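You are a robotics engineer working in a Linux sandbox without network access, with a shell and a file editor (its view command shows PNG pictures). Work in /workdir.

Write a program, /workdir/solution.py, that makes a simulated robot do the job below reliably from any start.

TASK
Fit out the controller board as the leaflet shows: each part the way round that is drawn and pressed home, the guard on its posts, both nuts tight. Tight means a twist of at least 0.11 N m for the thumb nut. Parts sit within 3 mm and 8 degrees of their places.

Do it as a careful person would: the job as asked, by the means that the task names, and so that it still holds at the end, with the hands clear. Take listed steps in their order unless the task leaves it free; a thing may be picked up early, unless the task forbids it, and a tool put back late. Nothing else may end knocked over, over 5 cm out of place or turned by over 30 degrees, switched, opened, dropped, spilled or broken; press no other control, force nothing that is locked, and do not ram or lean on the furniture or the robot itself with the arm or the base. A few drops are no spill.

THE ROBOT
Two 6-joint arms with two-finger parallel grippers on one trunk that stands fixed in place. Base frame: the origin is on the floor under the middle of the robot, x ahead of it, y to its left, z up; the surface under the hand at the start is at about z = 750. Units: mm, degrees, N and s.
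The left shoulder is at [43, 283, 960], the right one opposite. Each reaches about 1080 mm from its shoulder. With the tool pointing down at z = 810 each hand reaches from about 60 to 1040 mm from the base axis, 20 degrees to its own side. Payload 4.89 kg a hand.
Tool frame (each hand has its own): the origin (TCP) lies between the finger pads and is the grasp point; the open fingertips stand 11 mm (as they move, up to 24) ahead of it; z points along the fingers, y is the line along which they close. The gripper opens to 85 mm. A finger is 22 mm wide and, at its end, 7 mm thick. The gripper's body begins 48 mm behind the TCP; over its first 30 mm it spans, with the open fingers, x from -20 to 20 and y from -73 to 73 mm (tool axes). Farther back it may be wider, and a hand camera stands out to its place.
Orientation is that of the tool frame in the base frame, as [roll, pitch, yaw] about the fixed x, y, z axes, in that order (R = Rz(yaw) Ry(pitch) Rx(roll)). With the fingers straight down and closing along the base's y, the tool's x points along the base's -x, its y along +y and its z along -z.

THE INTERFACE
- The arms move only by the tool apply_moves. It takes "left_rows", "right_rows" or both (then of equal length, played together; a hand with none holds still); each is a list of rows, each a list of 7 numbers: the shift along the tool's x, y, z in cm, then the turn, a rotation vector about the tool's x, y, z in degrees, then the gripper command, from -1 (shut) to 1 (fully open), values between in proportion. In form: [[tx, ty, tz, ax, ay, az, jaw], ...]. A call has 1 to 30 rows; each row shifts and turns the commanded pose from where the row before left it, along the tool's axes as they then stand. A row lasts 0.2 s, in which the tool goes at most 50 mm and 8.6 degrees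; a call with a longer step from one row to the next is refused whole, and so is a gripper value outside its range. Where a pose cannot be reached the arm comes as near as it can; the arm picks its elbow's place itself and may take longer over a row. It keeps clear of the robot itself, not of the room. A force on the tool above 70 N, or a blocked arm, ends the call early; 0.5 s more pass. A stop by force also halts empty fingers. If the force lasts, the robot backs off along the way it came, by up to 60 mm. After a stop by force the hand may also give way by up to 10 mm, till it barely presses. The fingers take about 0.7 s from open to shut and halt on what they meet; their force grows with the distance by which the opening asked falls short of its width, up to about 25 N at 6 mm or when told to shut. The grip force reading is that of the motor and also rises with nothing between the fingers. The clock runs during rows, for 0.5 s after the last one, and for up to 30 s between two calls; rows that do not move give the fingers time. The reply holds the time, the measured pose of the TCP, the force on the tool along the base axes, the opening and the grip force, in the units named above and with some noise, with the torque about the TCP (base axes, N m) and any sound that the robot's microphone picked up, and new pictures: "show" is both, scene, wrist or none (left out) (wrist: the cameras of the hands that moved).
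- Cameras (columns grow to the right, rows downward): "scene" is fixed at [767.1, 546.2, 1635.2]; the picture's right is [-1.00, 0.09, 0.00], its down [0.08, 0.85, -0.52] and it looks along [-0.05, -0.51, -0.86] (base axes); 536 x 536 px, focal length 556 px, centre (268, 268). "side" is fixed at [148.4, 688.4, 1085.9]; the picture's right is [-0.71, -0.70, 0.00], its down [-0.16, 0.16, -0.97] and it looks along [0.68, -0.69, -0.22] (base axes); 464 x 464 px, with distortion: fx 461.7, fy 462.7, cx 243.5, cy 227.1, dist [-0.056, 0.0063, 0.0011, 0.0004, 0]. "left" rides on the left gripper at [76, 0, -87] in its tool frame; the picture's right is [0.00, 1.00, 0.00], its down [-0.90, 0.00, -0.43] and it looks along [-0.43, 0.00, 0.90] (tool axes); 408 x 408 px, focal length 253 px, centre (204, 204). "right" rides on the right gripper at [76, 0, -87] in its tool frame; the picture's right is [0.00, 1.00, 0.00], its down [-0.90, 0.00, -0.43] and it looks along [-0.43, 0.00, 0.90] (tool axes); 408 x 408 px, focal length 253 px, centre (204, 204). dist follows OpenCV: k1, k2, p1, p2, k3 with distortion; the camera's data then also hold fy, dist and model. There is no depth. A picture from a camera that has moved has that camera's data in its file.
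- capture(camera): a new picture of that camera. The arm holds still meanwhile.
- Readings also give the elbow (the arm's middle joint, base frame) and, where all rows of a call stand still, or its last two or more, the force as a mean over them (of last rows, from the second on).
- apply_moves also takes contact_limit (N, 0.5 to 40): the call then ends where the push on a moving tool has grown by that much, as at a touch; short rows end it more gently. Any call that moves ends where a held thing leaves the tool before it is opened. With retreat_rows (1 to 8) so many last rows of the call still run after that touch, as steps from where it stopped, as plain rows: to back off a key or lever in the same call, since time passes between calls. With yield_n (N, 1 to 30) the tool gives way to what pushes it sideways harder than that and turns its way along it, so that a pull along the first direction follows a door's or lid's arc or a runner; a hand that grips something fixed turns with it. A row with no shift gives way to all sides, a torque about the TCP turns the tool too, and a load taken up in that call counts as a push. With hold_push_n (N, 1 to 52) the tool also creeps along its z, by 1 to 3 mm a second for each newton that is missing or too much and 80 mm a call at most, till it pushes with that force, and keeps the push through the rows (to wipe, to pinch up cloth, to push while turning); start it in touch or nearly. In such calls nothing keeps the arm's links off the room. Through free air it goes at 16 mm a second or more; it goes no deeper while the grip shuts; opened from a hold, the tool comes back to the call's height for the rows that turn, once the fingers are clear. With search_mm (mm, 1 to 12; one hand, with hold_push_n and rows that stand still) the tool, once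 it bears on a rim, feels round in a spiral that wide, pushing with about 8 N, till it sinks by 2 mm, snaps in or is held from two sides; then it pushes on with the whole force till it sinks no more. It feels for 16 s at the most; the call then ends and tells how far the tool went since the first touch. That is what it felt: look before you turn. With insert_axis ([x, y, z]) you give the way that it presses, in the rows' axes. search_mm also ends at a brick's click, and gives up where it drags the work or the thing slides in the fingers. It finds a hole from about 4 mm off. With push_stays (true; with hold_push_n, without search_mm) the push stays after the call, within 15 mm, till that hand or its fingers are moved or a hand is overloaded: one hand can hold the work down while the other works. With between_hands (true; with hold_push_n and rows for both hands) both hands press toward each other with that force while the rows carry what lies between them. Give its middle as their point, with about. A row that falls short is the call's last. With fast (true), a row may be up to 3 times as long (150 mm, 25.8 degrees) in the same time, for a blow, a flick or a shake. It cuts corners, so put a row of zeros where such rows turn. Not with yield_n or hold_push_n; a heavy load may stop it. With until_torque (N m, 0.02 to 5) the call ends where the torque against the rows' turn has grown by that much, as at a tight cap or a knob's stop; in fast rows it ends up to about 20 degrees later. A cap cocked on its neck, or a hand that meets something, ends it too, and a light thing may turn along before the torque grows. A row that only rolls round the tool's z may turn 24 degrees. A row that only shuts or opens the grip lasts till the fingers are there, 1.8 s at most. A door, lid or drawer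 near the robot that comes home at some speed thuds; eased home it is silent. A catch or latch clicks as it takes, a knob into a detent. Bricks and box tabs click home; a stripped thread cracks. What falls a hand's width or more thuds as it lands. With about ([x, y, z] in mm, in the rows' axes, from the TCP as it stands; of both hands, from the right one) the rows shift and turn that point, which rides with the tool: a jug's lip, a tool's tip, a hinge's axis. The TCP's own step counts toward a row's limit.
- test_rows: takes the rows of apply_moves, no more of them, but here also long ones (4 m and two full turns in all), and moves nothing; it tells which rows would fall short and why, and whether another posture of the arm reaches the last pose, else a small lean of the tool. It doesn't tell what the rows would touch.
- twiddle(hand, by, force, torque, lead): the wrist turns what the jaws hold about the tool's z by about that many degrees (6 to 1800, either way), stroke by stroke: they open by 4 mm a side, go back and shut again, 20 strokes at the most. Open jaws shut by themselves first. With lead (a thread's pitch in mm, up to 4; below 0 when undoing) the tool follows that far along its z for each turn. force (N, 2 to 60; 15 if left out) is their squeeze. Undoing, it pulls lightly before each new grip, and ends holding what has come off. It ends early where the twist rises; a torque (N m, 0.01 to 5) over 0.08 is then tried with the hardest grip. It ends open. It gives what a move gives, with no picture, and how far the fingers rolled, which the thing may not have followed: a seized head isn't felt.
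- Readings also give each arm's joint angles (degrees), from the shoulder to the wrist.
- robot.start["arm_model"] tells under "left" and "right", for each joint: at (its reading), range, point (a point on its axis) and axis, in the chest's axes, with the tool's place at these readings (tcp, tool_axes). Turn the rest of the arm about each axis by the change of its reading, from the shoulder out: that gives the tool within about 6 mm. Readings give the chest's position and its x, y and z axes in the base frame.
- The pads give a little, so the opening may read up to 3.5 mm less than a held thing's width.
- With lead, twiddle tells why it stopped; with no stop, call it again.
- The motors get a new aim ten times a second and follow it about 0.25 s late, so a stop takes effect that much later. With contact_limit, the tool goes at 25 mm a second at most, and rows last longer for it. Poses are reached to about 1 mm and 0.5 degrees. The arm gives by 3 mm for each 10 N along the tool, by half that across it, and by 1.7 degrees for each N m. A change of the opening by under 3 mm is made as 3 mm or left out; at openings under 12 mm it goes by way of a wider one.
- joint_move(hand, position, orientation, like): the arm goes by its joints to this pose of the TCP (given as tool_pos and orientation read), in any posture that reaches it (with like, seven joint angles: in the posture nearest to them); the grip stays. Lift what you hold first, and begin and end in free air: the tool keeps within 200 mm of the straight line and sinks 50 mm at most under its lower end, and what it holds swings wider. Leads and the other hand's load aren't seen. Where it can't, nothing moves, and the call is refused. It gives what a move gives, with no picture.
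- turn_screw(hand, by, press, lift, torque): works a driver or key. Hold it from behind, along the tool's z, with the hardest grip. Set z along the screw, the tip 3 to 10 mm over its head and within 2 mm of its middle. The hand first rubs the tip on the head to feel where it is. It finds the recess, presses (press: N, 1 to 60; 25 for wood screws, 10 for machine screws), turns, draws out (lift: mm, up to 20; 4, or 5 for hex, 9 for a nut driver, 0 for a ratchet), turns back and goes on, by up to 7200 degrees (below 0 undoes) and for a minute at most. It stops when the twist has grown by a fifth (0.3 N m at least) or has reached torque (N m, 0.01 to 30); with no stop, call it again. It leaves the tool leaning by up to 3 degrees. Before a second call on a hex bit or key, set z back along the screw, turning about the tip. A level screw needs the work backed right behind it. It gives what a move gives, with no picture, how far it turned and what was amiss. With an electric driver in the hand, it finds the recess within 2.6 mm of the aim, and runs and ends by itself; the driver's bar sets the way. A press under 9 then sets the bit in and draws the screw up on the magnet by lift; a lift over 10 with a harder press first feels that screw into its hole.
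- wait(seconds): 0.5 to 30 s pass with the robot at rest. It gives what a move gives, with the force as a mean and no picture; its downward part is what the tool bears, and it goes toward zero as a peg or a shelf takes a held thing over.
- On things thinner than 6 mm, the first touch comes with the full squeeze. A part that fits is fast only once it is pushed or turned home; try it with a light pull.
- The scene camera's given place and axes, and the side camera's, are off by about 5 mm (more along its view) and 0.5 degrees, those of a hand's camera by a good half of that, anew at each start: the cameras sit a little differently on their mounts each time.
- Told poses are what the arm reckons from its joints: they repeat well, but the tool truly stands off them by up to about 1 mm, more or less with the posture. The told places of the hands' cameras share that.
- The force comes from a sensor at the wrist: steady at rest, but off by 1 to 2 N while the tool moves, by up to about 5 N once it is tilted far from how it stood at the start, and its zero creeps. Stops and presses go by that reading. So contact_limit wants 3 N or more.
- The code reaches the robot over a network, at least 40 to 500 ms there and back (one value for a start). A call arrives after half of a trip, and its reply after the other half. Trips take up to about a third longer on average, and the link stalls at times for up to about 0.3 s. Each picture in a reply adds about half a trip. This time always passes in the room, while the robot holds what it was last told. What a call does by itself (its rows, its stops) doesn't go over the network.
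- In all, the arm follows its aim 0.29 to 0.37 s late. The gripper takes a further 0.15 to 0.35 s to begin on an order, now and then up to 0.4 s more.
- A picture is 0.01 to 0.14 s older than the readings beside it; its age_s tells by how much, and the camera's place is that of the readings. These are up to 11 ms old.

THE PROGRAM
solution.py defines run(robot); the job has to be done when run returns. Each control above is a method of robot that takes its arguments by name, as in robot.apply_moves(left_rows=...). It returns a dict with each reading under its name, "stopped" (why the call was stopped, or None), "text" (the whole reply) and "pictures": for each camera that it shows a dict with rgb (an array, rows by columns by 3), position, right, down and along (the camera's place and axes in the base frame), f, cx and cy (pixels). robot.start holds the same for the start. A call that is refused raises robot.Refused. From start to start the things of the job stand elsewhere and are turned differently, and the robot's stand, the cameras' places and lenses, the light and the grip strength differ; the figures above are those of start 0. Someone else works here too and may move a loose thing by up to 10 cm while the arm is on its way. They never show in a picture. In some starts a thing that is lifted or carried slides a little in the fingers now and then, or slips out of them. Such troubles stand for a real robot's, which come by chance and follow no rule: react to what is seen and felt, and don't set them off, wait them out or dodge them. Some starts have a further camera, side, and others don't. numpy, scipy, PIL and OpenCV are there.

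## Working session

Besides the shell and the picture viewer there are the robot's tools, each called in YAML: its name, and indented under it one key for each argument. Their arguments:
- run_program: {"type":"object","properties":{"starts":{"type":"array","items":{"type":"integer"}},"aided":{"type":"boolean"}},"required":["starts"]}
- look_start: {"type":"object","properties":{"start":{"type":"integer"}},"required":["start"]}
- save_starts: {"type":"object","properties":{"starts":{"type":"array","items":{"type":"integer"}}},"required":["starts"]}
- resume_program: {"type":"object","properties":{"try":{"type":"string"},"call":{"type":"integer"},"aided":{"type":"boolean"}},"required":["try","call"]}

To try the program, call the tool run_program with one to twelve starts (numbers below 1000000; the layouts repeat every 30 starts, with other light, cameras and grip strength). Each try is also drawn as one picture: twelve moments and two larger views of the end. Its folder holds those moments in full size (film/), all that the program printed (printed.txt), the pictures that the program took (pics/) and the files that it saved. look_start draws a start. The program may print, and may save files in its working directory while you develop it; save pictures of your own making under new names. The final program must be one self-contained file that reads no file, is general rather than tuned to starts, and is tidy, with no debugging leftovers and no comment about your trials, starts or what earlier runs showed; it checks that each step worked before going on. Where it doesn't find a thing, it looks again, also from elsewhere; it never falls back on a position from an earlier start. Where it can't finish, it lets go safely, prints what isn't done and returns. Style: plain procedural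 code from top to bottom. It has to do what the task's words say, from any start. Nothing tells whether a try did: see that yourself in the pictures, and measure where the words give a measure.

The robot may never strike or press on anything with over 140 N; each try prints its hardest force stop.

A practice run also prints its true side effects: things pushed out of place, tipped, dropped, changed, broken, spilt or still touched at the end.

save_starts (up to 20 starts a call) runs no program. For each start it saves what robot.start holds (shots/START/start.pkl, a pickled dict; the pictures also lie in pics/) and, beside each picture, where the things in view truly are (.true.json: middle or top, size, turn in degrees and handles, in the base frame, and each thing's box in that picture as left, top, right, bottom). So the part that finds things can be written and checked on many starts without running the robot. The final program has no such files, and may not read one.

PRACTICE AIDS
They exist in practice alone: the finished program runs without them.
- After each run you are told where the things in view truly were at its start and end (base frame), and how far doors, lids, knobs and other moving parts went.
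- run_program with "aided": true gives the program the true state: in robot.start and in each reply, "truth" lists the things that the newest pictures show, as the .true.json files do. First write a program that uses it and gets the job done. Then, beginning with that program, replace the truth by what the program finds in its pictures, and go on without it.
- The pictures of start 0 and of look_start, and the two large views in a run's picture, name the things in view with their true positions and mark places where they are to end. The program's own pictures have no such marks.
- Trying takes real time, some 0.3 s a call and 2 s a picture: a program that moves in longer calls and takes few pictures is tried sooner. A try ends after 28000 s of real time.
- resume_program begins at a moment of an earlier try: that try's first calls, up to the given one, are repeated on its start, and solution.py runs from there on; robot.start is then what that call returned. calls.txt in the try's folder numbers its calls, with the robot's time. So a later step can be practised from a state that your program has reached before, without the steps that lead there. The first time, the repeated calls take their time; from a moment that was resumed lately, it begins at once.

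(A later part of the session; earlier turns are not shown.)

```bash
cd /workdir/dev; cat p6_plan.py; cat p7_job.py; cat hooks.py
```

```text
def least_gap(boxes, poses, obstacles):
    """For each pose of the boxes, how near they come to the obstacles (up to 8 mm)."""
    if not len(poses) or not len(obstacles):
        return np.full(len(poses), 8.0)
    return np.concatenate([np.minimum(gaps(spread(boxes, chunk).reshape(-1, 15), obstacles, 8).reshape(len(chunk), -1).min(1), 8)
                           for chunk in np.array_split(poses, len(poses) // 200 + 1)])


def jaws_gap(ways, frame, obstacles, extra):
    """The same for the hand at each of these grips on a part, with its fingers anywhere between shut on it and so much wider."""
    out, widths = np.zeros(len(ways)), np.array([way.width for way in ways])
    for width in np.unique(widths):
        poses = frame @ np.array([way.grip for way in ways if way.width == width])
        out[widths == width] = least_gap(blocks(hand_spans(width + extra, width)), poses, obstacles)
    return out


def changed(way, **changes):
    return SimpleNamespace(**{**vars(way), **changes})


@functools.cache
def grips(kind):
    """All ways to hold a part: the tool's pose in the part's frame, the width between the fingers and a cost."""
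    ways = []
    for axis, spans, cost in PINCHES[kind]:
        spans, y = np.reshape(spans, (3, 2)), np.eye(3)[axis]
        centre, width = spans.mean(1), np.ptp(spans[axis])
        face = np.stack(np.meshgrid(*[[0] if a == axis else np.linspace(*spans[a], 13) - centre[a] for a in range(3)]), -1).reshape(-1, 3)
        for z in [turn(y, a) @ np.eye(3)[axis - 1] for a in range(0, 360, 15)]:
            x = np.cross(y, z)
            for depth in [d for d in (3.5, 4, 4.5, 5.2, 6, 7, 8.5, 10, 12, 15, 19) if d < np.ptp(face @ z) + 6]:
                end = (face @ z).min() + depth
                for offset in (0,) if kind in ROUND else np.arange(-20, 21, 2):
                    side, ahead = 11 - np.abs(face @ x - offset), end - face @ z
                    inside = np.minimum(np.minimum(side, ahead), 0.7 * (side + ahead - 3))
                    if inside.max() > 3.4:
                        lever = np.sqrt(face[inside > 0].var(0).sum())
                        total = cost + 20 / (min(inside.max(), 8) - 1) + 10 / (lever + 0.5) + 0.1 * abs(offset)
                        ways += [SimpleNamespace(grip=pose(centre + offset * x + (end - tip(width)) * z, axes(z, s * x)), width=width, rough=False, cost=total)
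                                 for s in (1, -1)]
    free = jaws_gap([changed(way, width=way.width + 0.8) for way in ways], np.eye(4), blocks(S.shape[kind].spans), 0) > 0.2
    return [way for way, ok in zip(ways, free) if ok]


def pinches(part):
    """Ways to pinch a part from above at any angle. It may turn as the fingers shut, so they serve only to move it."""
    shape, ways = S.shape[part.kind], []
    for R in [turn(EZ, yaw) @ turn(EY, lean) @ DOWN for yaw in range(0, 360, 10) for lean in (0, 20, -20, 35, -35)]:
        x, y, z = ((carry(part.T, np.vstack([shape.points, shape.hull])) - middle_of(part)) @ R).T
        for end in z.min() + np.array([4, 4.6, 6, 8, 11]):
            for offset in (0, 5, -5, 9, -9):
                inside = np.minimum(11 - np.abs(x - offset), end - z)
                met = inside > -0.5
                sides = [met & (s * y > (s * y[met]).max(initial=0) - 0.8) & (inside > 2.4) for s in (1, -1)]
                if sides[0].any() and sides[1].any():
                    width, spots = np.ptp(y[met]), [x[side] for side in sides]
                    skew = np.abs(spots[0][:, None] - spots[1]).min() / width
                    if skew < 0.6:
                        G = pose(middle_of(part) + R @ [offset, y[met].min() + width / 2, end - tip(width)], R)
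                        hold = min(inside[side].max() for side in sides)
                        ways.append(SimpleNamespace(grip=inv(part.T) @ G, width=np.ceil(width), rough=True,
                                                    cost=6 + 10 * skew + 20 / min(hold, 8) + abs(offset) / 4))
    return ways


def cheapest(ways, count=None):
    return sorted([way for way in ways if way.cost < np.inf], key=lambda way: way.cost)[:count]


def slant(T):
    """How far a tool leans from pointing straight down."""
    return np.degrees(np.arccos(np.clip(-T[2, 2], -1, 1)))


def nearby(boxes, place, radius=150):
    return boxes[gaps(blocks([np.repeat(place, 2) + [-1, 1] * 3]), boxes, 0)[0] < radius]


def strain(hand, T, away=30, elbow=16):
    """A cost for how awkward a pose is for the arm, also so far back along the tool; infinite beyond its reach."""
    if not (reachable(hand, T, elbow) and reachable(hand, backed(T, away), elbow - 4)):
        return np.inf
    q = joints(hand, T)
    return max(0, 35 - q[2]) / 12 + abs(q[5]) / 150 + max(0, abs(q[5]) - 150) / 8 + max(0, abs(q[4] - 90) - 55) / 8


def picks(part, grips, gap, obstacles):
    """Those of the grips with which a hand can take a part from where it lies, with so much room round the fingers. The best first."""
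    out, obstacles = [], nearby(obstacles, middle_of(part))
    for spun in range(0, 180, 15) if part.kind in ROUND else (0,):
        spun = pose(R=turn(EZ, spun))
        T = part.T @ spun
        ways = [way for way in grips if slant(T @ way.grip) < 50]
        for extra, cost in ((10, 0), (6.5, 1), (3.5, 3)):
            left = jaws_gap(ways, T, obstacles, extra)
            out += [changed(way, spun=spun, extra=extra, cost=way.cost + cost + slant(T @ way.grip) / 20 + 1.5 / (free - gap + 0.8))
                    for way, free in zip(ways, left) if free > gap]
            ways = [way for way, free in zip(ways, left) if free <= gap]
    return cheapest(changed(way, hand=hand, cost=way.cost + strain(hand, part.T @ way.spun @ way.grip))
                    for way in cheapest(out, 900) for hand in HANDS)


def any_pick(part, obstacles):
    """The best way to take a part only to lay it down elsewhere. None if the fingers have no room."""
    ways = grips(part.kind) + (pinches(part) if part.kind not in ROUND + ("guard",) else [])
    for gap in (0.6, -0.2):
        for way in picks(part, ways, gap, obstacles):
            return way
    return None


def next_place(kind):
    return PLACES[kind][sum(part.fitted and part.kind == kind for part in S.parts)]


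def seats(kind, ways, spare=0):
    """Those of the grips with which a hand can set a part into its next place, each with the part's pose on the kit."""
    place, out = next_place(kind), []
    obstacles = nearby(room(), carry(S.K, place))
    ways = [changed(way, aside=np.linalg.norm(carry(way.grip, 20 * EZ)[:2])) for way in ways
            if slant(way.grip) < (1 if kind == "nut" else 31) + 3 * spare]
    ways = [way for way in ways if way.aside < 13 + spare]
    for spun in range(0, 360, 30) if kind in ROUND else (0, 180) if kind in SYMMETRIC else (0,):
        local = pose(place, turn(EZ, spun))
        T = S.K @ local
        full, part_way = [jaws_gap(ways, shifted(T, rise * EZ), obstacles, 8) > 0.9 - 0.3 * spare for rise in (0, 1.5 + spare / 2)]
        out += [changed(way, hand=hand, local=local, cost=way.cost + 3 * (not whole) + slant(way.grip) / 5 + way.aside / 2.5
                        + strain(hand, T @ way.grip, 15, (10 if kind == "nut" else 18) - spare))
                for way, whole, ok in zip(ways, full, part_way) if ok for hand in HANDS]
    return cheapest(out)


def meeting(kind, giver, A, B, width):
    """The part's pose for both hands to be at it (at A and B in its frame), low over the kit and at ease. None if there is none."""
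    across, down = A[:3, 2] - B[:3, 2], A[:3, 2] + B[:3, 2]
    opposed = np.linalg.norm(down) < 0.9
    frame = axes(across, down if np.linalg.norm(down) > 0.1 else A[:3, 0])
    boxes = np.vstack([blocks(hand_spans(width + 12, width), A), blocks(hand_spans(85, 5), B), blocks(hand_spans(85, 5), backed(B, 30))])
    tries = [(abs(yaw) / 40 + abs(roll) / (90 if opposed else 20) + height / 25 + abs(S.K[1, 3] + y) / 200, yaw, roll, height, y)
             for yaw in range(-60, 61, 15) for roll in (range(-180, 180, 30) if opposed else (0, -20, 20))
             for height in (55, 80, 120) for y in (-160, 160)]
    best, obstacles = (np.inf, None), room()
    for cost, yaw, roll, height, y in sorted(tries):
        if cost < best[0]:
            R = turn(EZ, yaw) @ turn(EY, roll) @ axes(-SIDE[giver] * EY, -EZ) @ frame.T
            T = pose(carry(S.K, [-35, y, height]) - R @ S.shape[kind].middle, R)
            cost += 2 * strain(giver, T @ A, 45, 25) + 2 * strain(OTHER[giver], T @ B, 45, 25)
            if cost < best[0] and least_gap(boxes, T[None], obstacles)[0] > 7.9:
                best = cost, T
    return best[1]


def takeover(kind, gives, takes, gap):
    """The best pair of a grip to give and one of the other hand to take the part with. None if no two have room beside each other."""
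    pairs = []
    for hand in HANDS:
        own = [give for give in gives if give.hand == hand][:500]
        distinct = {take.grip.tobytes(): take for take in takes[::-1] if take.hand != hand}
        for take in cheapest(distinct.values(), 120 if len(own) > 1 else None):
            wide = [give for give in own if give.grip[:3, 2] @ take.grip[:3, 2] < 0.4]
            left = jaws_gap(wide, np.eye(4), blocks(hand_spans(take.width + 9, take.width), take.grip), 8)
            pairs += cheapest([SimpleNamespace(give=give, take=take, cost=give.cost + take.cost + 3 / free)
                               for give, free in zip(wide, left) if free > gap], 3)
    return next((pair for pair in cheapest(pairs, 14) if meeting(kind, pair.give.hand, pair.give.grip, pair.take.grip, pair.give.width) is not None), None)


def whole_way(kind, ways):
    """The best of these picks from which the part gets into its place: with one hand, or with a change of hands. None if there is none."""
    landing = seats(kind, grips(kind))
    costs = {(way.hand, way.grip.tobytes()): way.cost for way in landing[::-1]}
    direct = cheapest([changed(way, cost=way.cost + costs.get((way.hand, way.grip.tobytes()), np.inf)) for way in ways], 1)
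    if direct:
        return direct[0]
    pair = takeover(kind, ways, landing, 1.2)
    return pair and pair.give


def free_spots(part):
    """Places on the mat with room round them that both hands reach well, the best first."""
    spots = carry(S.K, np.mgrid[-100:41:10, -300:301:10, 8:9].reshape(3, -1).T)
    obstacles = room(part)
    obstacles = obstacles[obstacles[:, 2] + np.abs(obstacles[:, 12:] * obstacles[:, 3:6]).sum(1) > S.K[2, 3] + 1]
    posts = spread(blocks([(-0.1, 0.1, -0.1, 0.1, -6, 30)]), np.array([pose(spot) for spot in spots]))[:, 0]
    free = np.minimum(gaps(posts, obstacles, 50).min(1) - S.shape[part.kind].radius, 22)
    order = np.argsort(np.abs(spots[:, 1]) / 40 + spots[:, 0] / 30 - free)
    return [spots[i] for i in order if free[i] > 0]
def grasp(hand, part, T, way, extra):
    """From a little way behind: closes in on the part at T and shuts the fingers on it."""
    goal = T @ way.grip
    slide(hand, backed(goal, 22), 5)
    met = creep(hand, goal, 5)
    short = (inv(tool(hand)) @ goal)[2, 3]
    if not met and short > 0.55:
        met = creep(hand, backed(tool(hand), -short - 0.2), 5)
    note("closed in", met, round(short, 2), (inv(goal) @ tool(hand))[:3, 3], opening(hand))
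    if short < 2:
        move(hand, jaw=way.width - 1, still=2)
        move(hand, jaw=0, still=2)
        note("shut", opening(hand), way.width, S.last[hand + "_gripper_force"], S.last[hand + "_wrist_force"])
    if short >= 2 or not -2.5 < opening(hand) - way.width < 1.8:
        move(hand, jaw=way.width + extra)
        slide(hand, backed(goal, 30))
        raise Setback(f"the fingers did not get hold of the {part.kind}")
    part.in_hand, part.width = inv(way.grip), way.width
    part.in_hand[[0, 2], 3] += (inv(tool(hand)) @ goal)[[0, 2], 3]
    S.held[hand] = part


def check_held(hand):
    part = S.held[hand]
    if not -2.5 < opening(hand) - part.width < 2.5:
        raise Setback(f"the {part.kind} has slipped")


def pick(part, way):
    """Takes a part from where it lies, after a last look at it."""
    S.tag = "pick " + part.kind
    hand = way.hand
    rest(OTHER[hand])
    travel(hand, backed(part.T @ way.spun @ way.grip, 30), jaw=way.width + way.extra, show="wrist")
    view = snap(hand)
    follow_kit([view], middle_of(part), S.kit)
    fit = glance(view, part, part.T, lattice(1.5, 0.5) @ np.eye(3), 0.2)
    if fit.score < 0.25 and fit.share < 0.15:
        raise Setback(f"the {part.kind} is not where it was")
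    grasp(hand, part, fit.T @ way.spun, way, way.extra)
    slide(hand, shifted(tool(hand), (24 + 8 * (part.kind == "guard")) * EZ), 4)
    note("lifted", S.last[hand + "_wrist_force"], opening(hand))
    check_held(hand)


def present(hand, B):
    """Holds the part out to the other hand, which looks at it from round the pose B (in the part's frame) and measures how it is held."""
    part, other = S.held[hand], OTHER[hand]
    S.tag = "present " + part.kind
    shape = S.shape[part.kind]
    T = meeting(part.kind, hand, inv(part.in_hand), B, part.width)
    if T is None:
        raise Setback(f"the hands cannot meet at the {part.kind}")
    rest(other)
    travel(hand, T @ inv(part.in_hand))
    check_held(hand)
    G, S.jaw[other], poses = tool(hand), 85, []
    obstacles = around(other)
    for x, y in ((-55, 45), (-55, -45), (10, 0)):
        tries = (T @ B @ pose([x * f, y * f, -back]) for back in range(15, 100, 12) for f in (1, 0.6))
        poses.append(next((U for U in tries if reachable(other, U) and clearance(other, [U], obstacles) > 8), None))
    views = [with_kit(view, lying()) for view in look(other, poses)]
    if len(views) < 2:
        raise Setback(f"the {part.kind} cannot be seen in the hand")
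    T = G @ part.in_hand
    fit = polish(views, part.kind, T)
    if fit.share < 0.3 or apart(part.kind, fit.T, T) > 5 or np.linalg.norm(middle_of(fit) - carry(T, shape.middle)) > 2:
        swung = [nudged(T, carry(T, shape.middle), np.r_[0, 0, 0, G[:3, 1] * np.radians(a)]) for a in range(-90, 91, 10)]
        starts = best_starts(views, part.kind, swung, lattice(12, 2, G[:3, [0, 2]].T), 3)
        fit = max([fit] + [polish(views, part.kind, U) for U in starts], key=lambda fit: fit.score)
    note("other hand sees", (middle_of(fit) - carry(T, shape.middle)) @ G[:3, :3], np.degrees(rotvec(fit.T[:3, :3] @ T[:3, :3].T)) @ G[:3, :3], "score", round(fit.score, 2), round(fit.share, 2))
    remember(views, fit)
    if fit.share < 0.1:
        raise Setback(f"the {part.kind} does not show in the hand")
    # The pads keep the part square to them: it can only have swung about their axis.
    swing = rotvec(G[:3, :3].T @ fit.T[:3, :3] @ part.in_hand[:3, :3].T)[1]
    if part.kind in ROUND:
        was, now = part.in_hand[:3, 2], fit.T[:3, 2] @ G[:3, :3]
        swing = np.arctan2(np.cross(was, now)[1], was @ now)
    middle = carry(part.in_hand, shape.middle)
    part.in_hand = nudged(part.in_hand, middle, np.r_[(carry(inv(G), middle_of(fit)) - middle) * (1, 0, 1), EY * swing])
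    return nudged(G @ part.in_hand, G[:3, :3] @ carry(part.in_hand, shape.middle) + G[:3, 3], np.r_[(carry(inv(G), middle_of(fit)) - middle)[1] * G[:3, 1], 0, 0, 0])


def present_grip(hand):
    return SimpleNamespace(grip=inv(S.held[hand].in_hand), width=S.held[hand].width, hand=hand, cost=0)


def examine(hand):
    """Has the other hand's camera measure how the part sits in this one's fingers."""
    part = S.held[hand]
    A, middle = inv(part.in_hand), S.shape[part.kind].middle
    for x in (A[:3, 1], -A[:3, 1], -A[:3, 2], A[:3, 2]):
        for z in (A[:3, 0], -A[:3, 0]):
            B = pose(middle - 45 * z, axes(z, x))
            if meeting(part.kind, hand, A, B, part.width) is not None:
                present(hand, B)
                rest(OTHER[hand])
                return
    raise Setback(f"the {part.kind} cannot be shown to the other hand")


def hand_over(giver):
    """Passes the part to the other hand, in a grip with which that can seat it."""
    part, taker = S.held[giver], OTHER[giver]
    landing, take = seats(part.kind, grips(part.kind)), None
    for _ in range(3):
        pair = takeover(part.kind, [present_grip(giver)], landing, 0.5)
        if pair is None:
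            raise Setback(f"the other hand cannot take the {part.kind}")
        if take is not None and np.linalg.norm(rotvec(take.grip[:3, :3].T @ pair.take.grip[:3, :3])) < 0.6:
            break
        take = pair.take
        T = present(giver, take.grip)
    take = pair.take
    S.tag = "take " + part.kind
    note("take", take.width, take.grip[:3, 2], carry(take.grip, 24 * EZ), round(pair.cost, 1))
    width = part.width
    travel(taker, backed(T @ take.grip, 28), jaw=take.width + 9)
    check_held(giver)
    grasp(taker, part, T, take, 9)
    S.held[giver] = None
    move(giver, jaw=width + 8)
    slide(giver, backed(tool(giver), 45), 8)
    note("given", opening(taker))
    check_held(taker)
    rest(giver)


def press_home(hand, part):
    """Presses on a part's top with the shut fingertips. Gives how far it then stands above its seat."""
    x, y, z = CROWN[part.kind]
    top, options = carry(part.T, [x, y, z]), []
    for yaw in range(0, 360, 30):
        for lean in (0, 10, 20):
            R = turn(np.cross(top - (60, SIDE[hand] * 420, 0), EZ), lean) @ turn(EZ, yaw) @ DOWN
            T = pose(top - tip(0) * R[:, 2] + 11 * abs(R[2, 0]) * EZ + 7 * abs(R[2, 1]) * EZ, R)
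            if least_gap(blocks(hand_spans(2, 0)), T[None], nearby(room(part), top))[0] > 2:
                cost = lean + strain(hand, T, 15, 10) + np.linalg.norm(rotvec(R.T @ tool(hand)[:3, :3]))
                options.append(SimpleNamespace(T=T, cost=cost))
    for option in cheapest(options, 1):
        travel(hand, shifted(option.T, (LEAD[part.kind] + 5) * EZ), jaw=0)
        creep(hand, shifted(option.T, -18 * EZ), 32)
        proud = tool(hand)[2, 3] - option.T[2, 3]
        note("pressed", round(proud, 2), S.last[hand + "_wrist_force"])
        slide(hand, shifted(tool(hand), 30 * EZ))
        return proud
    raise Setback(f"the {part.kind} cannot be pressed")


def tighten(hand, goal):
    """Runs a nut down its stud until the twist has risen."""
    for _ in range(4):
        S.last = S.robot.twiddle(hand=hand, by=1800, force=15, torque=0.16, lead=0.8)
        S.jaw[hand] = opening(hand)
        note("twiddle", S.last["stopped"], "|", S.last["text"].split("chest axes")[1][60:].replace("\n", " | "), tool(hand)[:3, 3] - goal[:3, 3], S.last[hand + "_wrist_force"], {k: v for k, v in S.last.items() if not k.startswith(("left", "right", "chest", "pict", "text", "truth"))})
        if S.last["stopped"]:
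            return


def insert(hand, goal):
    """From just above its place: lowers the held part in, feeling for the holes if it lands beside them. Says whether it is in."""
    part = S.held[hand]
    lead, height = LEAD[part.kind], lambda: tool(hand)[2, 3] - goal[2, 3]
    home_in(hand, shifted(goal, (lead + 2) * EZ), carry(part.in_hand, -lead * EZ))
    note("homed", tool(hand)[:3, 3] - goal[:3, 3], np.degrees(rotvec(tool(hand)[:3, :3] @ goal[:3, :3].T)))
    met = creep(hand, shifted(tool(hand), -(lead + 5) * EZ), 5 if part.kind == "nut" else 7)
    note("lowered", met, tool(hand)[:3, 3] - goal[:3, 3], S.last[hand + "_wrist_force"])
    if height() > lead - 1.3:
        move(hand, still=4, hold_push_n=9, search_mm=3, insert_axis=list(map(float, -tool(hand)[2, :3])))
        note("searched", tool(hand)[:3, 3] - goal[:3, 3], S.last[hand + "_wrist_force"], S.last["stopped"], S.last["text"].split("chest axes")[1][60:].replace("\n", " | "))
        ease(hand)
    if height() > lead - 1.3:
        return False
    if part.kind not in ("guard", "nut"):
        met = creep(hand, shifted(tool(hand), -(max(height(), 0) + 9) * EZ), 16)
        note("pushed", met, tool(hand)[:3, 3] - goal[:3, 3], S.last[hand + "_wrist_force"])
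    return True


def ease(hand):
    """Takes the hand's weight off what it presses on."""
    force = S.last[hand + "_wrist_force"][2]
    if force > 3:
        move(hand, [shifted(tool(hand), (force - 1.5) / 2.3 * EZ)])


def seat(hand, local, sure):
    """Sets the held part into its place on the kit. Says whether it did; if not, the part is still held."""
    part = S.held[hand]
    S.tag = "seat " + part.kind
    kind, lead = part.kind, LEAD[part.kind]
    travel(hand, shifted(S.K @ local, (lead + 7) * EZ) @ inv(part.in_hand), show="wrist")
    check_held(hand)
    view = snap(hand)
    if not follow_kit([view], carry(S.K, local[:3, 3]), S.board):
        note("BOARD UNSEEN")
    fit = glance(view, part, tool(hand) @ part.in_hand, lattice(5, 0.5, EX[None]), 0.7)
    if not sure and (fit.off > 1.1 or fit.share < 0.12):
        return False
    if fit.off < 1.5:
        part.in_hand = inv(tool(hand)) @ fit.T
    goal = S.K @ local @ inv(part.in_hand)
    S.snaps = 0
    if not insert(hand, shifted(goal, test_error(kind))):
        slide(hand, shifted(goal, (lead + 8) * EZ), 4)
        return False
    if kind == "nut":
        tighten(hand, goal)
    ease(hand)
    S.held[hand], part.T = None, S.K @ local
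    move(hand, jaw=part.width + 8)
    slide(hand, backed(tool(hand), 30), 8)
    if kind in CROWN and (not S.snaps or ALWAYS_PRESS) and press_home(hand, part) > 1.5:
        forget(part)
        raise Setback(f"the {kind} does not go home")
    move(hand, jaw=max(opening(hand), 45), show="wrist")
    fit = glance(snap(hand), part, part.T, lattice(4, 0.5), 0.5)
    note("SEATED", kind, S.snaps, truth_near(middle_of(part)), "wanted", middle_of(part))
    part.fitted = True
    return True


def put_down(hand, choice=0):
    """Lays the held part down on a free spot of the mat."""
    part = S.held[hand]
    S.tag = "put down " + part.kind
    shape, obstacles, options = S.shape[part.kind], around(hand), []
    rest_turn = levelled(part.kind, pose(R=DOWN) @ part.in_hand)[:3, :3]
    if part.kind == "guard":
        spots, yaws = [carry(S.K, [-5, -275, 14])], [90 - np.degrees(np.arctan2(rest_turn[1, 0], rest_turn[0, 0])) + a for a in (0, 180)]
    else:
        spots, yaws = free_spots(part)[:40], range(0, 360, 30)
    for rank, spot in enumerate(spots):
        for yaw in yaws:
            R = S.K[:3, :3] @ turn(EZ, yaw) @ rest_turn
            T = pose([*(spot - R @ shape.middle)[:2], S.K[2, 3] + 12 * (part.kind == "guard") - (shape.hull @ R[2]).min()], R)
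            G = T @ inv(part.in_hand)
            cost = rank / 10 + strain(hand, G) + 1.5 * abs((yaw - 120 * choice + 180) % 360 - 180) / 90
            options.append(SimpleNamespace(T=T, G=G, cost=cost))
    for option in cheapest(options):
        wide = blocks(hand_spans(opening(hand) + 8, opening(hand)), shifted(option.G, 3 * EZ))
        if gaps(wide, obstacles).min() > 1.5 and clearance(hand, [shifted(option.G, 25 * EZ)], obstacles) > 6:
            travel(hand, shifted(option.G, 25 * EZ))
            creep(hand, shifted(option.G, -3 * EZ), 4)
            note("put down", middle_of(changed(part, T=option.T)), tool(hand)[:3, 3] - option.G[:3, 3])
            S.held[hand], part.T = None, option.T
            move(hand, jaw=opening(hand) + 8)
            slide(hand, backed(tool(hand), 35))
            return
    raise Setback(f"there is no room to lay the {part.kind} down")


def bring(hand):
    """Gets the held part into its place, by way of the other hand if this one's grip does not do for that."""
    part, sure = S.held[hand], False
    for _ in range(5):
        ways = [way for way in seats(part.kind, [present_grip(hand)], 2) if way.hand == hand]
        if not ways:
            hand_over(hand)
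            hand, sure = OTHER[hand], False
        elif seat(hand, ways[0].local, sure):
            return
        else:
            examine(hand)
            sure = True
    raise Setback(f"the {part.kind} does not go in")


def recover(choice):
    """After a setback: lays down what is still held and gets both hands clear."""
    for hand in sorted(HANDS, key=lambda hand: S.held[hand] is not None):
        part = S.held[hand]
        if part and opening(hand) < 1.5:
            forget(part)
            S.held[hand] = None
        if clearance(hand, [tool(hand)], around(hand)) < 3:
            slide(hand, shifted(tool(hand), 30 * EZ) if S.held[hand] else backed(tool(hand), 35), 5)
        q = joints(hand, tool(hand))
        if q is not None and abs(q[5]) > 160:
            slide(hand, tool(hand) @ pose(R=turn(EZ, 24 * SIDE[hand] * np.sign(q[5]))))
        if S.held[hand]:
            put_down(hand, choice)
        rest(hand)


def fit_next(kind):
    """Fits one part of this kind, trying anew after setbacks."""
    searches = 0
    for attempt in range(9):
        try:
            recover(attempt) if attempt else None
            loose = [part for part in S.parts if part.kind == kind and not part.fitted]
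            if not loose:
                if searches == 3:
                    break
                searches += 1
                survey(searches > 1)
                loose = [part for part in S.parts if part.kind == kind and not part.fitted]
                if not loose:
                    raise Setback(f"no {kind} is to be seen")
            part = min(loose, key=lambda part: (part.tries, -part.score))
            part.tries += 1
            inspect(part)
            ways = picks(part, 0.7)
            way = whole_way(kind, ways)
            if way is None and part.tries > 1 or way is None and len(loose) == 1:
                ways = ways or picks(part, -0.3)
                if not ways:
                    raise Setback(f"there is no room for the fingers at the {kind}")
                note("STAGING", kind)
                pick(part, ways[0])
                raise Setback(f"the {kind} has to be laid down elsewhere")
            if way is None:
                raise Setback(f"the {kind} lies awkwardly")
            note("plan", kind, way.hand, way.width, way.extra, way.grip[:3, 2], carry(way.grip, 24 * EZ), round(way.cost, 1))
            pick(part, way)
            bring(way.hand)
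            return True
        except (Setback, S.robot.Refused) as trouble:
            note("SETBACK", kind, trouble)
    return False
import os, traceback
_LOG = open('log.txt', 'a'); _N = [0]
np.set_printoptions(precision=2, suppress=True, linewidth=200)
def note(*a):
    print('%7.1f' % S.last.get('time', 0), *a, file=_LOG, flush=True)
_snap = snap
def snap(hand):
    v = _snap(hand); _N[0] += 1; v.n = _N[0]
    ok, png = cv2.imencode('.png', v.rgb)
    with open('views.pkl', 'ab') as f:
        pickle.dump(dict(n=v.n, png=png, f=v.f, hand=hand, tools={h: tool(h) for h in HANDS}, widths={h: opening(h) for h in HANDS}, mount=S.mount[hand], K=getattr(S, 'K', None), time=S.last['time'], tag=getattr(S, 'tag', '')), f)
    return v
def save_state(name='state'):
    pickle.dump({k: getattr(S, k) for k in ('K', 'mount', 'told_mount', 'parts', 'held', 'jaw')}, open(name + '.pkl', 'wb'))
def remember(views, fit):
    with open('fits.pkl', 'ab') as f:
        pickle.dump(dict(ns=[v.n for v in views], kind=fit.kind, T=fit.T, score=fit.score, share=fit.share, tag=getattr(S, 'tag', ''), time=S.last['time'], parts=[(p.kind, p.T) for p in lying()]), f)
def sounds():
    return ' | '.join(l for l in S.last['text'].split('\n') if any(w in l.lower() for w in ('sound', 'click', 'thud', 'heard')))
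def truth_near(p):
    T = S.last.get('truth') or []
    T = T.get('things', []) if isinstance(T, dict) else T
    T = [t for t in T if 'centre' in t]
    if not T: return None
    t = min(T, key=lambda t: np.linalg.norm(np.array(t['centre']) - p))
    return t['name'], t['centre'], t.get('yaw'), t.get('tilt')
```

```bash
cd /workdir/dev; cat r_test.py r_survey.py pl.py lib.py fv.py; cat swatch.py | cut -c1-160; ls ../runs; ls ../runs/010*; cat ../runs/010_start0/log.txt | cut -c1-260 | head -120
```

```text
def run(robot):
    try:
        start(robot); S.error=np.zeros(3)
        locate_kit()
        S.tag='cal'
        for hand in HANDS[::-1]:
            rest(OTHER[hand]); calibrate_hand(hand); note(hand,S.K[:3,3],np.degrees(rotvec(S.K[:3,:3])),(inv(S.told_mount)@S.mount[hand])[:3,3])
        S.tag='survey'; survey(); note('surveyed')
        for p in S.parts: note(p.kind,middle_of(p),round(p.score,2),round(p.share,2))
        save_state()
        for kind in ["driver","display","processor","plug","red fuse","relay","knob","guard","nut"]:
            C=[p for p in S.parts if p.kind==kind and not p.fitted]
            C=[(best_plan(p),p) for p in C]
            if not C: continue
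            part=min(C,key=lambda c:c[0].cost if c[0] else 99)[1]
            note('=====',kind)
            try: fit_part(part)
            except Setback as e:
                note('SETBACK',e)
                if any(p is not None for p in S.held.values()): break
    except Exception: note(traceback.format_exc()); print(traceback.format_exc()[-300:])
def run(robot):
    try:
        start(robot); t0=time.time(); c0=time.process_time()
        pickle.dump(robot.start.get('truth'),open('truth.pkl','wb'))
        locate_kit(); note('kit',S.K[:3,3],np.degrees(rotvec(S.K[:3,:3])))
        S.tag='cal'
        for hand in HANDS[::-1]:
            rest(OTHER[hand]); calibrate_hand(hand); note(hand,S.K[:3,3],np.degrees(rotvec(S.K[:3,:3])),(inv(S.told_mount)@S.mount[hand])[:3,3],time.time()-t0,time.process_time()-c0)
        S.tag='survey'; survey(); note('surveyed',time.time()-t0,time.process_time()-c0)
        for p in S.parts: note(p.kind,middle_of(p),round(p.score,2),round(p.share,2))
        save_state()
    except Exception: note(traceback.format_exc()); print(traceback.format_exc()[-300:])
exec(open('dev/lib.py').read())
S.held=dict.fromkeys(HANDS)
for run in sys.argv[1:]:
    run=run.replace('runs/','');load_state(run);print(run,S.K[:2,3].round());out=[]
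    for kind in (ORDER if len(sys.argv)<7 else ORDER):
        t0=time.time();best=None
        C=[p for p in S.parts if p.kind==kind and not p.fitted]
        if not C: continue
        for p in C:
            if 'fuse' in kind and abs(angle(p.T[:3,2],EZ)-90)<12: p.T=levelled(kind,p.T)
            low=(carry(p.T,S.shape[kind].hull)[:,2]).min()-S.K[2,3]
            if 'fuse' in kind and abs(low)<1.5: p.T=shifted(p.T,-low*EZ)
            ways=picks(p,grips(kind),.7,room(p));w=whole_way(kind,ways)
            c=w.cost if w else 100 if ways else 200
            if best is None or c<best[0]: best=(c,p,w,ways)
            if w: break
        c,p,w,ways=best
        if w: out.append('%s %s%s %.0f'%(kind[:4],w.hand[0],'' if [x for x in seats(kind,[w],2) if x.hand==w.hand] else '>',c))
        else: out.append('%s NO(picks %s/%s seats %s tilt %.0f at %s)'%(kind[:4],''.join(sorted({w.hand[0] for w in ways})),(lambda w:w and (w.hand[0],w.rough,round(float(w.cost)),float(w.extra)))(any_pick(p,room(p))),''.join(sorted({w.hand[0] for w in seats(kind,grips(kind))})),angle(p.T[:3,2],EZ),carry(inv(S.K),middle_of(p)).round()))
        p.T=S.K@pose(next_place(kind));p.fitted=True
    print('   ','; '.join(out),round(time.time()-t0,1),flush=True)
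import os,sys,json,glob
for _f in ('geo','swatch','p2_models','p3_vision','p4_motion','p5_find','p6_plan','p7_job'):
    if os.path.exists(f'dev/{_f}.py'): exec(compile(open(f'dev/{_f}.py').read(),f'dev/{_f}.py','exec'))
sys.path.insert(0,'dev')
from mont import *
np.set_printoptions(precision=2,suppress=True,linewidth=200)
prepare()
NAME={'driver module':'driver','display module':'display','processor module':'processor','terminal plug':'plug','speed knob':'knob','thumb nut':'nut','driver guard':'guard','relay':'relay','red fuse':'red fuse','blue fuse':'blue fuse'}
def note(*a): pass
def records(run):
    out=[]
    with open(f'runs/{run}/views.pkl','rb') as f:
        while True:
            try: out.append(pickle.load(f))
            except EOFError: return out
def view_of(r,mount=None):
    v=make_view(dict(rgb=cv2.imdecode(r['png'],-1),f=r['f']),r['tools'][r['hand']]@(r['mount'] if mount is None else mount));v.tool=r['tools'][r['hand']];v.n=r['n']
    return paint(v,[(fingers(r['widths'][h]),r['tools'][h]) for h in HANDS])
def load_state(run,name='state'): vars(S).update(pickle.load(open(f'runs/{run}/{name}.pkl','rb')))
def crop(v,c,half=24,out=240,gam=.75,fits=()):
    d=depth_of(v,np.array(c,float));uv=project(v,np.array(c,float));r=half*v.f/d
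    A=np.array([[2*r/out,0,uv[0]-r],[0,2*r/out,uv[1]-r]])
    im=cv2.warpAffine(v.rgb,A,(out,out),flags=cv2.INTER_CUBIC|cv2.WARP_INVERSE_MAP)
    im=(255*(im/255.)**gam).astype('u1')
    for shape,T in fits:
        e=outline(v,shape,T)
        for u,w in (project(v,carry(T,e.points))-A[:,2])/A[0,0]: cv2.circle(im,(int(round(u)),int(round(w))),1,(255,0,255),-1)
    return im
exec(open('dev/lib.py').read())
def fits(run):
    out=[]
    with open(f'runs/{run}/fits.pkl','rb') as f:
        while True:
            try: out.append(pickle.load(f))
            except EOFError: return out
if __name__=='__main__':
    run=sys.argv[1];t0,t1=map(float,sys.argv[2:4]);R={r['n']:r for r in records(run)};ims=[]
    half=float(sys.argv[4]) if len(sys.argv)>4 else 28
    for f in fits(run):
        if t0<=f['time']<=t1:
            for n in f['ns']:
                v=view_of(R[n]);c=carry(f['T'],S.shape[f['kind']].middle)
                a=crop(v,c,half,300);b=crop(v,c,half,300,fits=[(S.shape[f['kind']],f['T'])])
                cv2.putText(a,'%d %.0f %s %.2f'%(n,R[n]['time'],f['tag'][:12],f['score']),(2,12),0,.45,(255,255,0))
                ims.append(np.vstack([a,b]))
    mont(ims,min(len(ims),6),'pics/a.png')
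SWATCHES = {
    "mat": "101e1a 141a1d 212c31 2f3e46 38474e 3e515d 455a67 495f6e 546d7d 5f7c8e 607c8f 688495 678699 6a889b 718ea0 7e949f",
    "table": "492a0b 9b5d1b 9c5d1a a66422 ab671f c67920 c97c24 cb7d22 c67e35 be8048 d7872a dd8e30 e79838 ebae5f e7c395 f5f1e8",
    "black": "0a0a0a 0a0e0a 09110c 0d0f10 161514 2c211a 272927 252c27 2a2a29 292c2d 2e2e2e 32302e 35322e 373532 383839 454342",
    "plug": "030c04 081f0a 0c2913 293215 22532d 2b542c 296539 316f3d 436538 327240 33733f 367742 3a7c43 3a8148 3f7f45 6fa572",
    "pcb": "102716 0f381e 293c28 1e4b2d 105b32 165e35 1b5a34 1c6037 305538 26603a 2d5d3c 5c5323 535e45 596c54 577a5f a0b4a2",
    "purple": "170d1a 1a0f24 251714 241820 2d2330 3f2a49 3f3252 43285b 443c48 5b4848 553b70 6a4d6f 653c86 6a4286 6f5784 9a89a3",
    "navy": "0e1527 21252f 182a4f 24355e 123673 1b3972 213a6d 313e62 27427a 314575 3b4d79 4e5261 546285 737e9d 979cad d6d4d3",
    "red": "2e1314 480f0e 432a2a 6b2b28 ad2e10 c72f25 dc2d20 dc3125 dd3327 dd352a dc3a30 dd453c e36b61 ec9f97 e9c1ba ebe1dd",
    "blue": "1f1616 112039 102847 262c3f 183d6d 406aa8 2d70c4 2c71c6 3178ce 337dd5 3c7dce 3785de 3a89e1 5290db 6a93d2 acc1e0",
    "orange": "3b1d0c 33221b 442616 5b2b0e 984912 9c552a d8711a d47428 cf732f ed8f39 ee933e ed9441 eb9950 eaa66c e5b58f e8e6dd",
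    "yellow": "4a370b 49370e 50401d 503e2a 91741f a08011 a7840b a18116 ac8807 a18119 aa891f b08f1f bc9a28 c3a236 dccb71 ece8dc",
    "brass": "0b2e06 23350b 342d0c 313114 313323 503d11 67400d 5e4715 624b17 644d18 68562a 785b1e 8b6a25 ba963e ded390 f2f1e6",
    "post": "0d2d08 10350f 0e3915 1c360c 223509 1a390f 21370c 2f340a 2e390c 35350b 38340c 393e11 443910 374617 534822 464a3b",
    "metal": "1a2023 16341f 2a2c25 3f474a 524739 455547 534e45 585953 916030 646560 676d6d 787368 757570 909494 a19d95 d4d4d1",
    "white": "2c2d33 464542 5b5244 5a554d 626667 918e86 dbd3c1 ddd6c6 e6e4dc eae8e0 ebeae3 edede8 eaeeee edefee edefee eeefed",
    "wood": "181b1b 201e16 231e14 312819 352b17 362e1f 3f3421 645337 726448 927b56 7d8380 b69c6e c3a979 c6ac7c d5c090 d8cfaa",
    "pins": "1e160f 2e1d09 2c291d 433210 2f3535 45381f 4c3d2e 5c471d 473649 714615 4f493f 7e5628 766030 77653d 897c5d 7c7a74",
    "bore": "040403 070401 0b0400 130400 0c0a03 0f0b01 120901 0d0d05 150d01 1b1302 261102 2c1d04 3d2704 614815 927b45 b9b096",
    "pad": "0e0c0b 1c1510 121b15 1e150f 25170c 1c1815 1c1c1a 27211c 262420 352e26 393734 585148 54544f 695543 908c81 c2bdb0",
    "other": "131312 1e272b 322b23 145931 363533 372347 285732 6d4116 445b44 475b66 af6a1c 726a5b a37950 c68032 6b8695 c0bdb2",
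}
003_start1
004_start0
005_start0
006_start13
006_start19
006_start5
006_start9
007_start11
007_start19
007_start24
007_start28
007_start3
007_start5
008_start0
008_start1
008_start10
008_start22
008_start26
008_start4
008_start6
008_start7
009_start0
010_start0
010_start5
011_start0
../runs/010_start0:
calls.txt
film
film.png
fits.pkl
log.txt
pics
printed.txt
solution.py
state.pkl
views.pkl

../runs/010_start5:
calls.txt
film
film.png
fits.pkl
log.txt
pics
printed.txt
solution.py
state.pkl
views.pkl
   29.2 right [820.02  99.91 753.91] [ 0.   -0.    0.02] [-1.07  1.39  0.99]
   61.2 left [820.04  99.86 754.72] [ 0.   -0.   -0.01] [ 0.52 -0.35  1.17]
   99.2 surveyed
   99.2 guard [ 814.79 -175.42  768.55] 0.92 0.31
   99.2 knob [ 834.57 -130.49  762.58] 1.26 0.48
   99.2 blue fuse [ 793.87 -126.56  757.47] 1.17 0.43
   99.2 nut [722.79 155.45 759.84] 1.12 0.45
   99.2 driver [750.64 323.38 761.74] 1.09 0.35
   99.2 relay [ 888.09 -228.33  759.4 ] 1.06 0.38
   99.2 processor [714.23 239.67 761.64] 1.06 0.25
   99.2 nut [809.31 243.42 760.28] 1.03 0.38
   99.2 plug [885.56 369.62 760.4 ] 1.03 0.38
   99.2 plug [767.08 370.83 760.26] 1.03 0.4
   99.2 driver [829.54 371.29 764.23] 1.03 0.3
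   99.2 red fuse [ 885.91 -124.91  756.42] 1.02 0.35
   99.2 plug [710.74 344.85 760.58] 0.99 0.4
   99.2 relay [863.46 -45.07 762.36] 0.82 0.27
   99.2 driver [716.81 -29.37 761.2 ] 0.74 0.24
   99.2 display [700.33 300.58 760.49] 0.92 0.33
   99.2 ===== driver
  133.9 inspect driver right [716.89 -28.84 760.71] moved [ 0.07  0.54 -0.49] 3.2 tilt 100.6 low -1.45 score 0.88 0.3
  133.9 plan driver right 11.3 [(np.float64(20.8), array([0.  , 0.97, 0.26]), array([ 0. ,  3. , -1.3])), (np.float64(10.2), array([ 0.,  0., -1.]), array([ 1. ,  0. , 10.1]))]
  141.2 glance driver [-0.24 -0.12 -0.15] 0.0 score 0.91 0.37
  146.6 closed in False [-0.49 -0.3   0.28] [-0.2, -0.4, 0.0] 30.8
  149.2 shut 20.8 20.8 24.9 [-0.4, -0.4, 0.6] 
  151.6 lifted None [-0.4, -0.9, 0.0] 20.8
  151.6 in hand driver [-0.14  0.19 -0.11] [ 0.01 -0.11 -0.01] score 0.71 0.36 width 20.8
  166.2 taker sees [ 0.07 -0.36  0.15] [-2.1  -0.2   1.95] score 0.63 0.34
  169.9 glance driver [-0.11  0.04 -0.06] 0.0 score 0.46 0.29
  175.3 closed in False [ 0.47 -0.19  0.47] [-1.1, 0.6, 2.0] 20.4
  178.1 shut 10.4 10.2 25.1 [-1.0, 0.2, 2.4] 
  181.8 given 10.4 [-1.2, 0.7, 2.1]
  181.8 in hand driver [0.22 0.13 0.15] [-0.    0.09  0.  ] score 0.58 0.24 width 10.4
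  191.0 in hand driver [ 0.09 -0.11  0.05] [ 0.    0.08 -0.  ] score 0.52 0.21 width 10.4
  191.0 board [-0.16 -0.03 -0.2 ] [-0.   -0.   -0.05] 0.44
  193.2 in hand driver [0.16 0.02 0.11] [-0.    0.11  0.  ] score 0.54 0.26 width 10.0
  193.2 board [-0.25 -0.06 -0.22] [-0.   -0.   -0.02] 0.48
  195.0    down [ 0.4  -0.01  7.13] [0.  0.1 1. ] 10.0 None 
  196.4    down [ 0.3  -0.31  6.93] [-0.4 -0.3  2.8] 10.0 None 
  197.8    down [-0.1   0.29  6.03] [-0.9 -1.8  5.1] 10.0 None 
  199.2    down [ 0.2  -0.31  5.13] [ 1.1 -0.5  3.3] 10.0 None 
  200.6    down [-0.    0.09  3.83] [ 0.1 -1.4 10.9] 10.0 None 
  201.9    down [-0.2   0.09  0.43] [-2.6  0.6 12.1] 10.0 None heard: snap
  203.4    down [-0.1   0.09 -0.07] [-0.3  0.4  9.7] 10.0 None 
  204.8    down [ 0.3   0.19 -1.37] [-1.9  1.1 17.4] 10.0 None 
  206.1    down [ 1.1   0.19 -5.97] [-2.2  1.2 26.4] 10.0 None 
  206.1 in hand driver [-0.46  0.2  -0.3 ] [0.   0.01 0.  ] score 0.11 0.05 width 10.0
  210.8 glance driver [-0.02  0.3  -0.01] 0.0 score 0.73 0.3
  210.8 truth ('driver module', [826.0, 168.0, 781.0], -90.0, 0) wanted [826.05 167.86 781.82]
  210.8 ===== display
  226.9 inspect display left [699.72 301.49 760.61] moved [-0.6   0.91  0.11] 4.1 tilt 31.2 low -4.37 score 1.27 0.4
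  226.9 plan display left 16.0 [(np.float64(19.7), array([ 0.,  0., -1.]), array([0.1, 0. , 4.7]))]
  232.8 glance display [-0.08  0.13 -0.04] 0.1 score 1.26 0.4
  238.3 closed in False [ 0.6  -0.29  0.29] [-1.1, -1.2, 0.9] 29.2
  240.9 shut 20.0 19.7 24.5 [-1.1, -1.3, 0.7] 
  243.2 lifted None [-0.7, -1.0, -0.6] 20.0
  243.2 in hand display [0.12 0.34 0.09] [-0.03  0.03  0.04] score 1.04 0.46 width 20.0
  249.8 in hand display [-0.02 -0.06 -0.03] [ 0.   -0.43 -0.  ] score 0.98 0.42 width 20.0
  249.8 board [ 0.08  0.53 -0.31] [-0.   -0.    0.08] 0.23
  252.2 in hand display [ 0.06 -0.02  0.03] [-0.01  0.16  0.02] score 0.92 0.43 width 20.0
  252.2 board [ 0.21  0.7  -0.43] [-0.   -0.    0.04] 0.24
  253.8    down [-0.69 -0.47  7.04] [ 0.1 -0.6 -0.8] 20.0 None 
  255.2    down [0.21 0.53 6.24] [ 0.4  0.  -0.1] 20.0 None 
  256.6    down [ 0.41 -0.77  6.24] [ 0.2 -0.1  3.1] 20.0 None 
  258.0    down [-0.39 -0.07  6.44] [-0.2 -1.4  6.2] 20.0 None 
  259.4    down [-0.09 -0.07  6.34] [-1.2 -1.3 11.9] 20.0 None 
  260.8    down [ 0.51 -0.27  5.84] [-5.4 -0.7 22.2] 20.0 None 
  262.2    down [ 0.51 -0.17  5.74] [-6.5  0.6 34.8] 20.0 None 
  262.2 in hand display [-0.05 -0.21 -0.03] [ 0.    0.43 -0.  ] score 0.84 0.38 width 20.0
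  267.4 glance display [-0.21 -0.57 -0.13] 0.0 score 0.01 0.06
  267.4 truth ('display module', [784.0, 114.0, 794.0], -88.0, 31) wanted [780.04 111.86 777.57]
  267.4 ===== processor
  281.8 inspect processor left [714.13 241.44 761.49] moved [-0.1   1.77 -0.15] 0.9 tilt 0.3 low -0.22 score 1.22 0.27
  281.8 plan processor left 13.9 [(np.float64(19.0), array([ 0., -0., -1.]), array([ 0., -0.,  1.]))]
  287.3 glance processor [0.25 0.02 0.14] 0.0 score 1.2 0.27
  292.8 closed in False [-1.06  0.06 -0.74] [-0.2, -0.4, 0.1] 29.6
  295.6 shut 12.4 19.0 24.9 [-1.4, -0.6, 4.4] 
  298.9 SETBACK the processor was missed
  298.9 ===== plug
  315.8 inspect plug left [710.5  346.9  760.23] moved [-0.24  2.05 -0.35] 1.4 tilt 90.9 low -0.57 score 1.04 0.4
  315.8 plan plug left 21.5 [(np.float64(20.0), array([-1.,  0., -0.]), array([ 0.8,  0. , -4.2])), (np.float64(20.0), array([ 0.5 ,  0.  , -0.87]), array([ 1.1,  0. , 10. ]))]
  323.3 glance plug [-0.19 -0.16 -0.1 ] 0.1 score 0.88 0.31
  328.9 closed in False [-0.42  0.2   0.64] [-0.5, -1.0, 0.0] 25.6
  331.4 shut 20.0 20.0 25.0 [-0.4, -0.8, -0.4] 
  333.8 lifted None [-0.6, -0.6, -1.1] 20.0
  333.8 in hand plug [0.22 0.23 0.14] [0.   0.   0.01] score 0.94 0.37 width 20.0
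  352.2 taker sees [ 0.31 -0.05 -0.1 ] [-1.35  0.72 -0.04] score 0.94 0.37
  355.8 glance plug [-0.09  0.28 -0.05] 0.1 score 0.94 0.39
  361.2 closed in False [ 0.07  0.27 -0.62] [0.4, -5.6, 2.6] 30.0
  363.8 shut 20.0 20.0 24.8 [0.7, -6.2, 2.6] 
  367.6 given 20.0 [0.6, -5.3, 2.3]
  367.6 in hand plug [-0.02  0.13 -0.01] [-0.01  0.03  0.  ] score 0.8 0.38 width 20.0
  377.1 in hand plug [0.08 0.02 0.05] [-0.    0.08  0.  ] score 0.86 0.35 width 20.0
  377.1 board [-0.05 -0.37 -0.49] [-0.  0.  0.] 0.16
  379.4 in hand plug [ 0.01 -0.14  0.01] [ 0.02  0.07 -0.01] score 0.83 0.35 width 20.0
  379.4 board [-0.31 -0.27 -0.19] [-0.   -0.   -0.04] 0.18
  381.1    down [-0.9  -0.74  7.93] [-1.   0.1 -0.1] 20.0 None 
  382.5    down [0.2  0.16 6.93] [-0.1 -0.8  0.9] 20.0 None 
  383.9    down [0.2  0.06 7.03] [-1.2 -0.1  4.7] 20.0 None 
  385.3    down [-0.3   0.46  6.73] [-3.6 -1.4  8.6] 20.0 None 
  386.7    down [-0.1   0.26  6.63] [-4.2 -1.1 12.6] 20.0 None 
  388.1    down [0.8  0.26 6.83] [ 0.5 -0.1 12.9] 20.0 None 
  389.5    down [0.   0.06 6.03] [-3.8 -1.8 23.7] 20.0 None 
  390.8    down [-1.    0.26 -4.57] [-6.2 -2.7 22.9] 20.0 None 
  390.8 in hand plug [0.03 0.54 0.01] [0. 0. 0.] score 0.17 0.04 width 20.0
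  396.1 glance plug [ 0.04 -0.8   0.04] 0.0 score 0.21 0.04
  396.1 truth ('terminal plug', [869.0, 168.0, 787.0], -90.0, 0) wanted [870.05 167.85 780.87]
  396.1 ===== red fuse
  410.2 SETBACK no close view of the red fuse
  410.2 ===== relay
  427.9 inspect relay right [ 888.8  -227.59  759.3 ] moved [ 0.71  0.74 -0.1 ] 3.0 tilt 89.2 low -5.25 score 1.0 0.34
  427.9 plan relay right 10.9 [(np.float64(22.6), array([-1.,  0., -0.]), array([-0.9,  0. ,  2.3])), (np.float64(22.6), array([ 0.,  0., -1.]), array([-0.,  0., 16.]))]
  434.7 glance relay [0.16 0.09 0.1 ] 0.0 score 1.15 0.46
  440.1 closed in False [-0.2   0.36  0.54] [0.0, -1.2, 1.2] 32.8
  443.2 shut 23.2 22.6 24.4 [-0.4, -1.4, 1.0] 
  445.6 lifted None [-0.2, -1.2, 0.2] 22.8
  445.6 in hand relay [ 0.46 -0.01  0.36] [ 0.    0.76 -0.  ] score 0.9 0.31 width 22.8
  463.3 taker sees [-0.07 -0.22  0.92] [-2.02  0.87 -0.17] score 0.57 0.24
  467.2 glance relay [ 0.05 -0.5   0.03] 0.0 score 0.54 0.26
  472.7 closed in False [ 0.34  1.5  -1.28] [-1.5, 1.0, 1.6] 32.4
```

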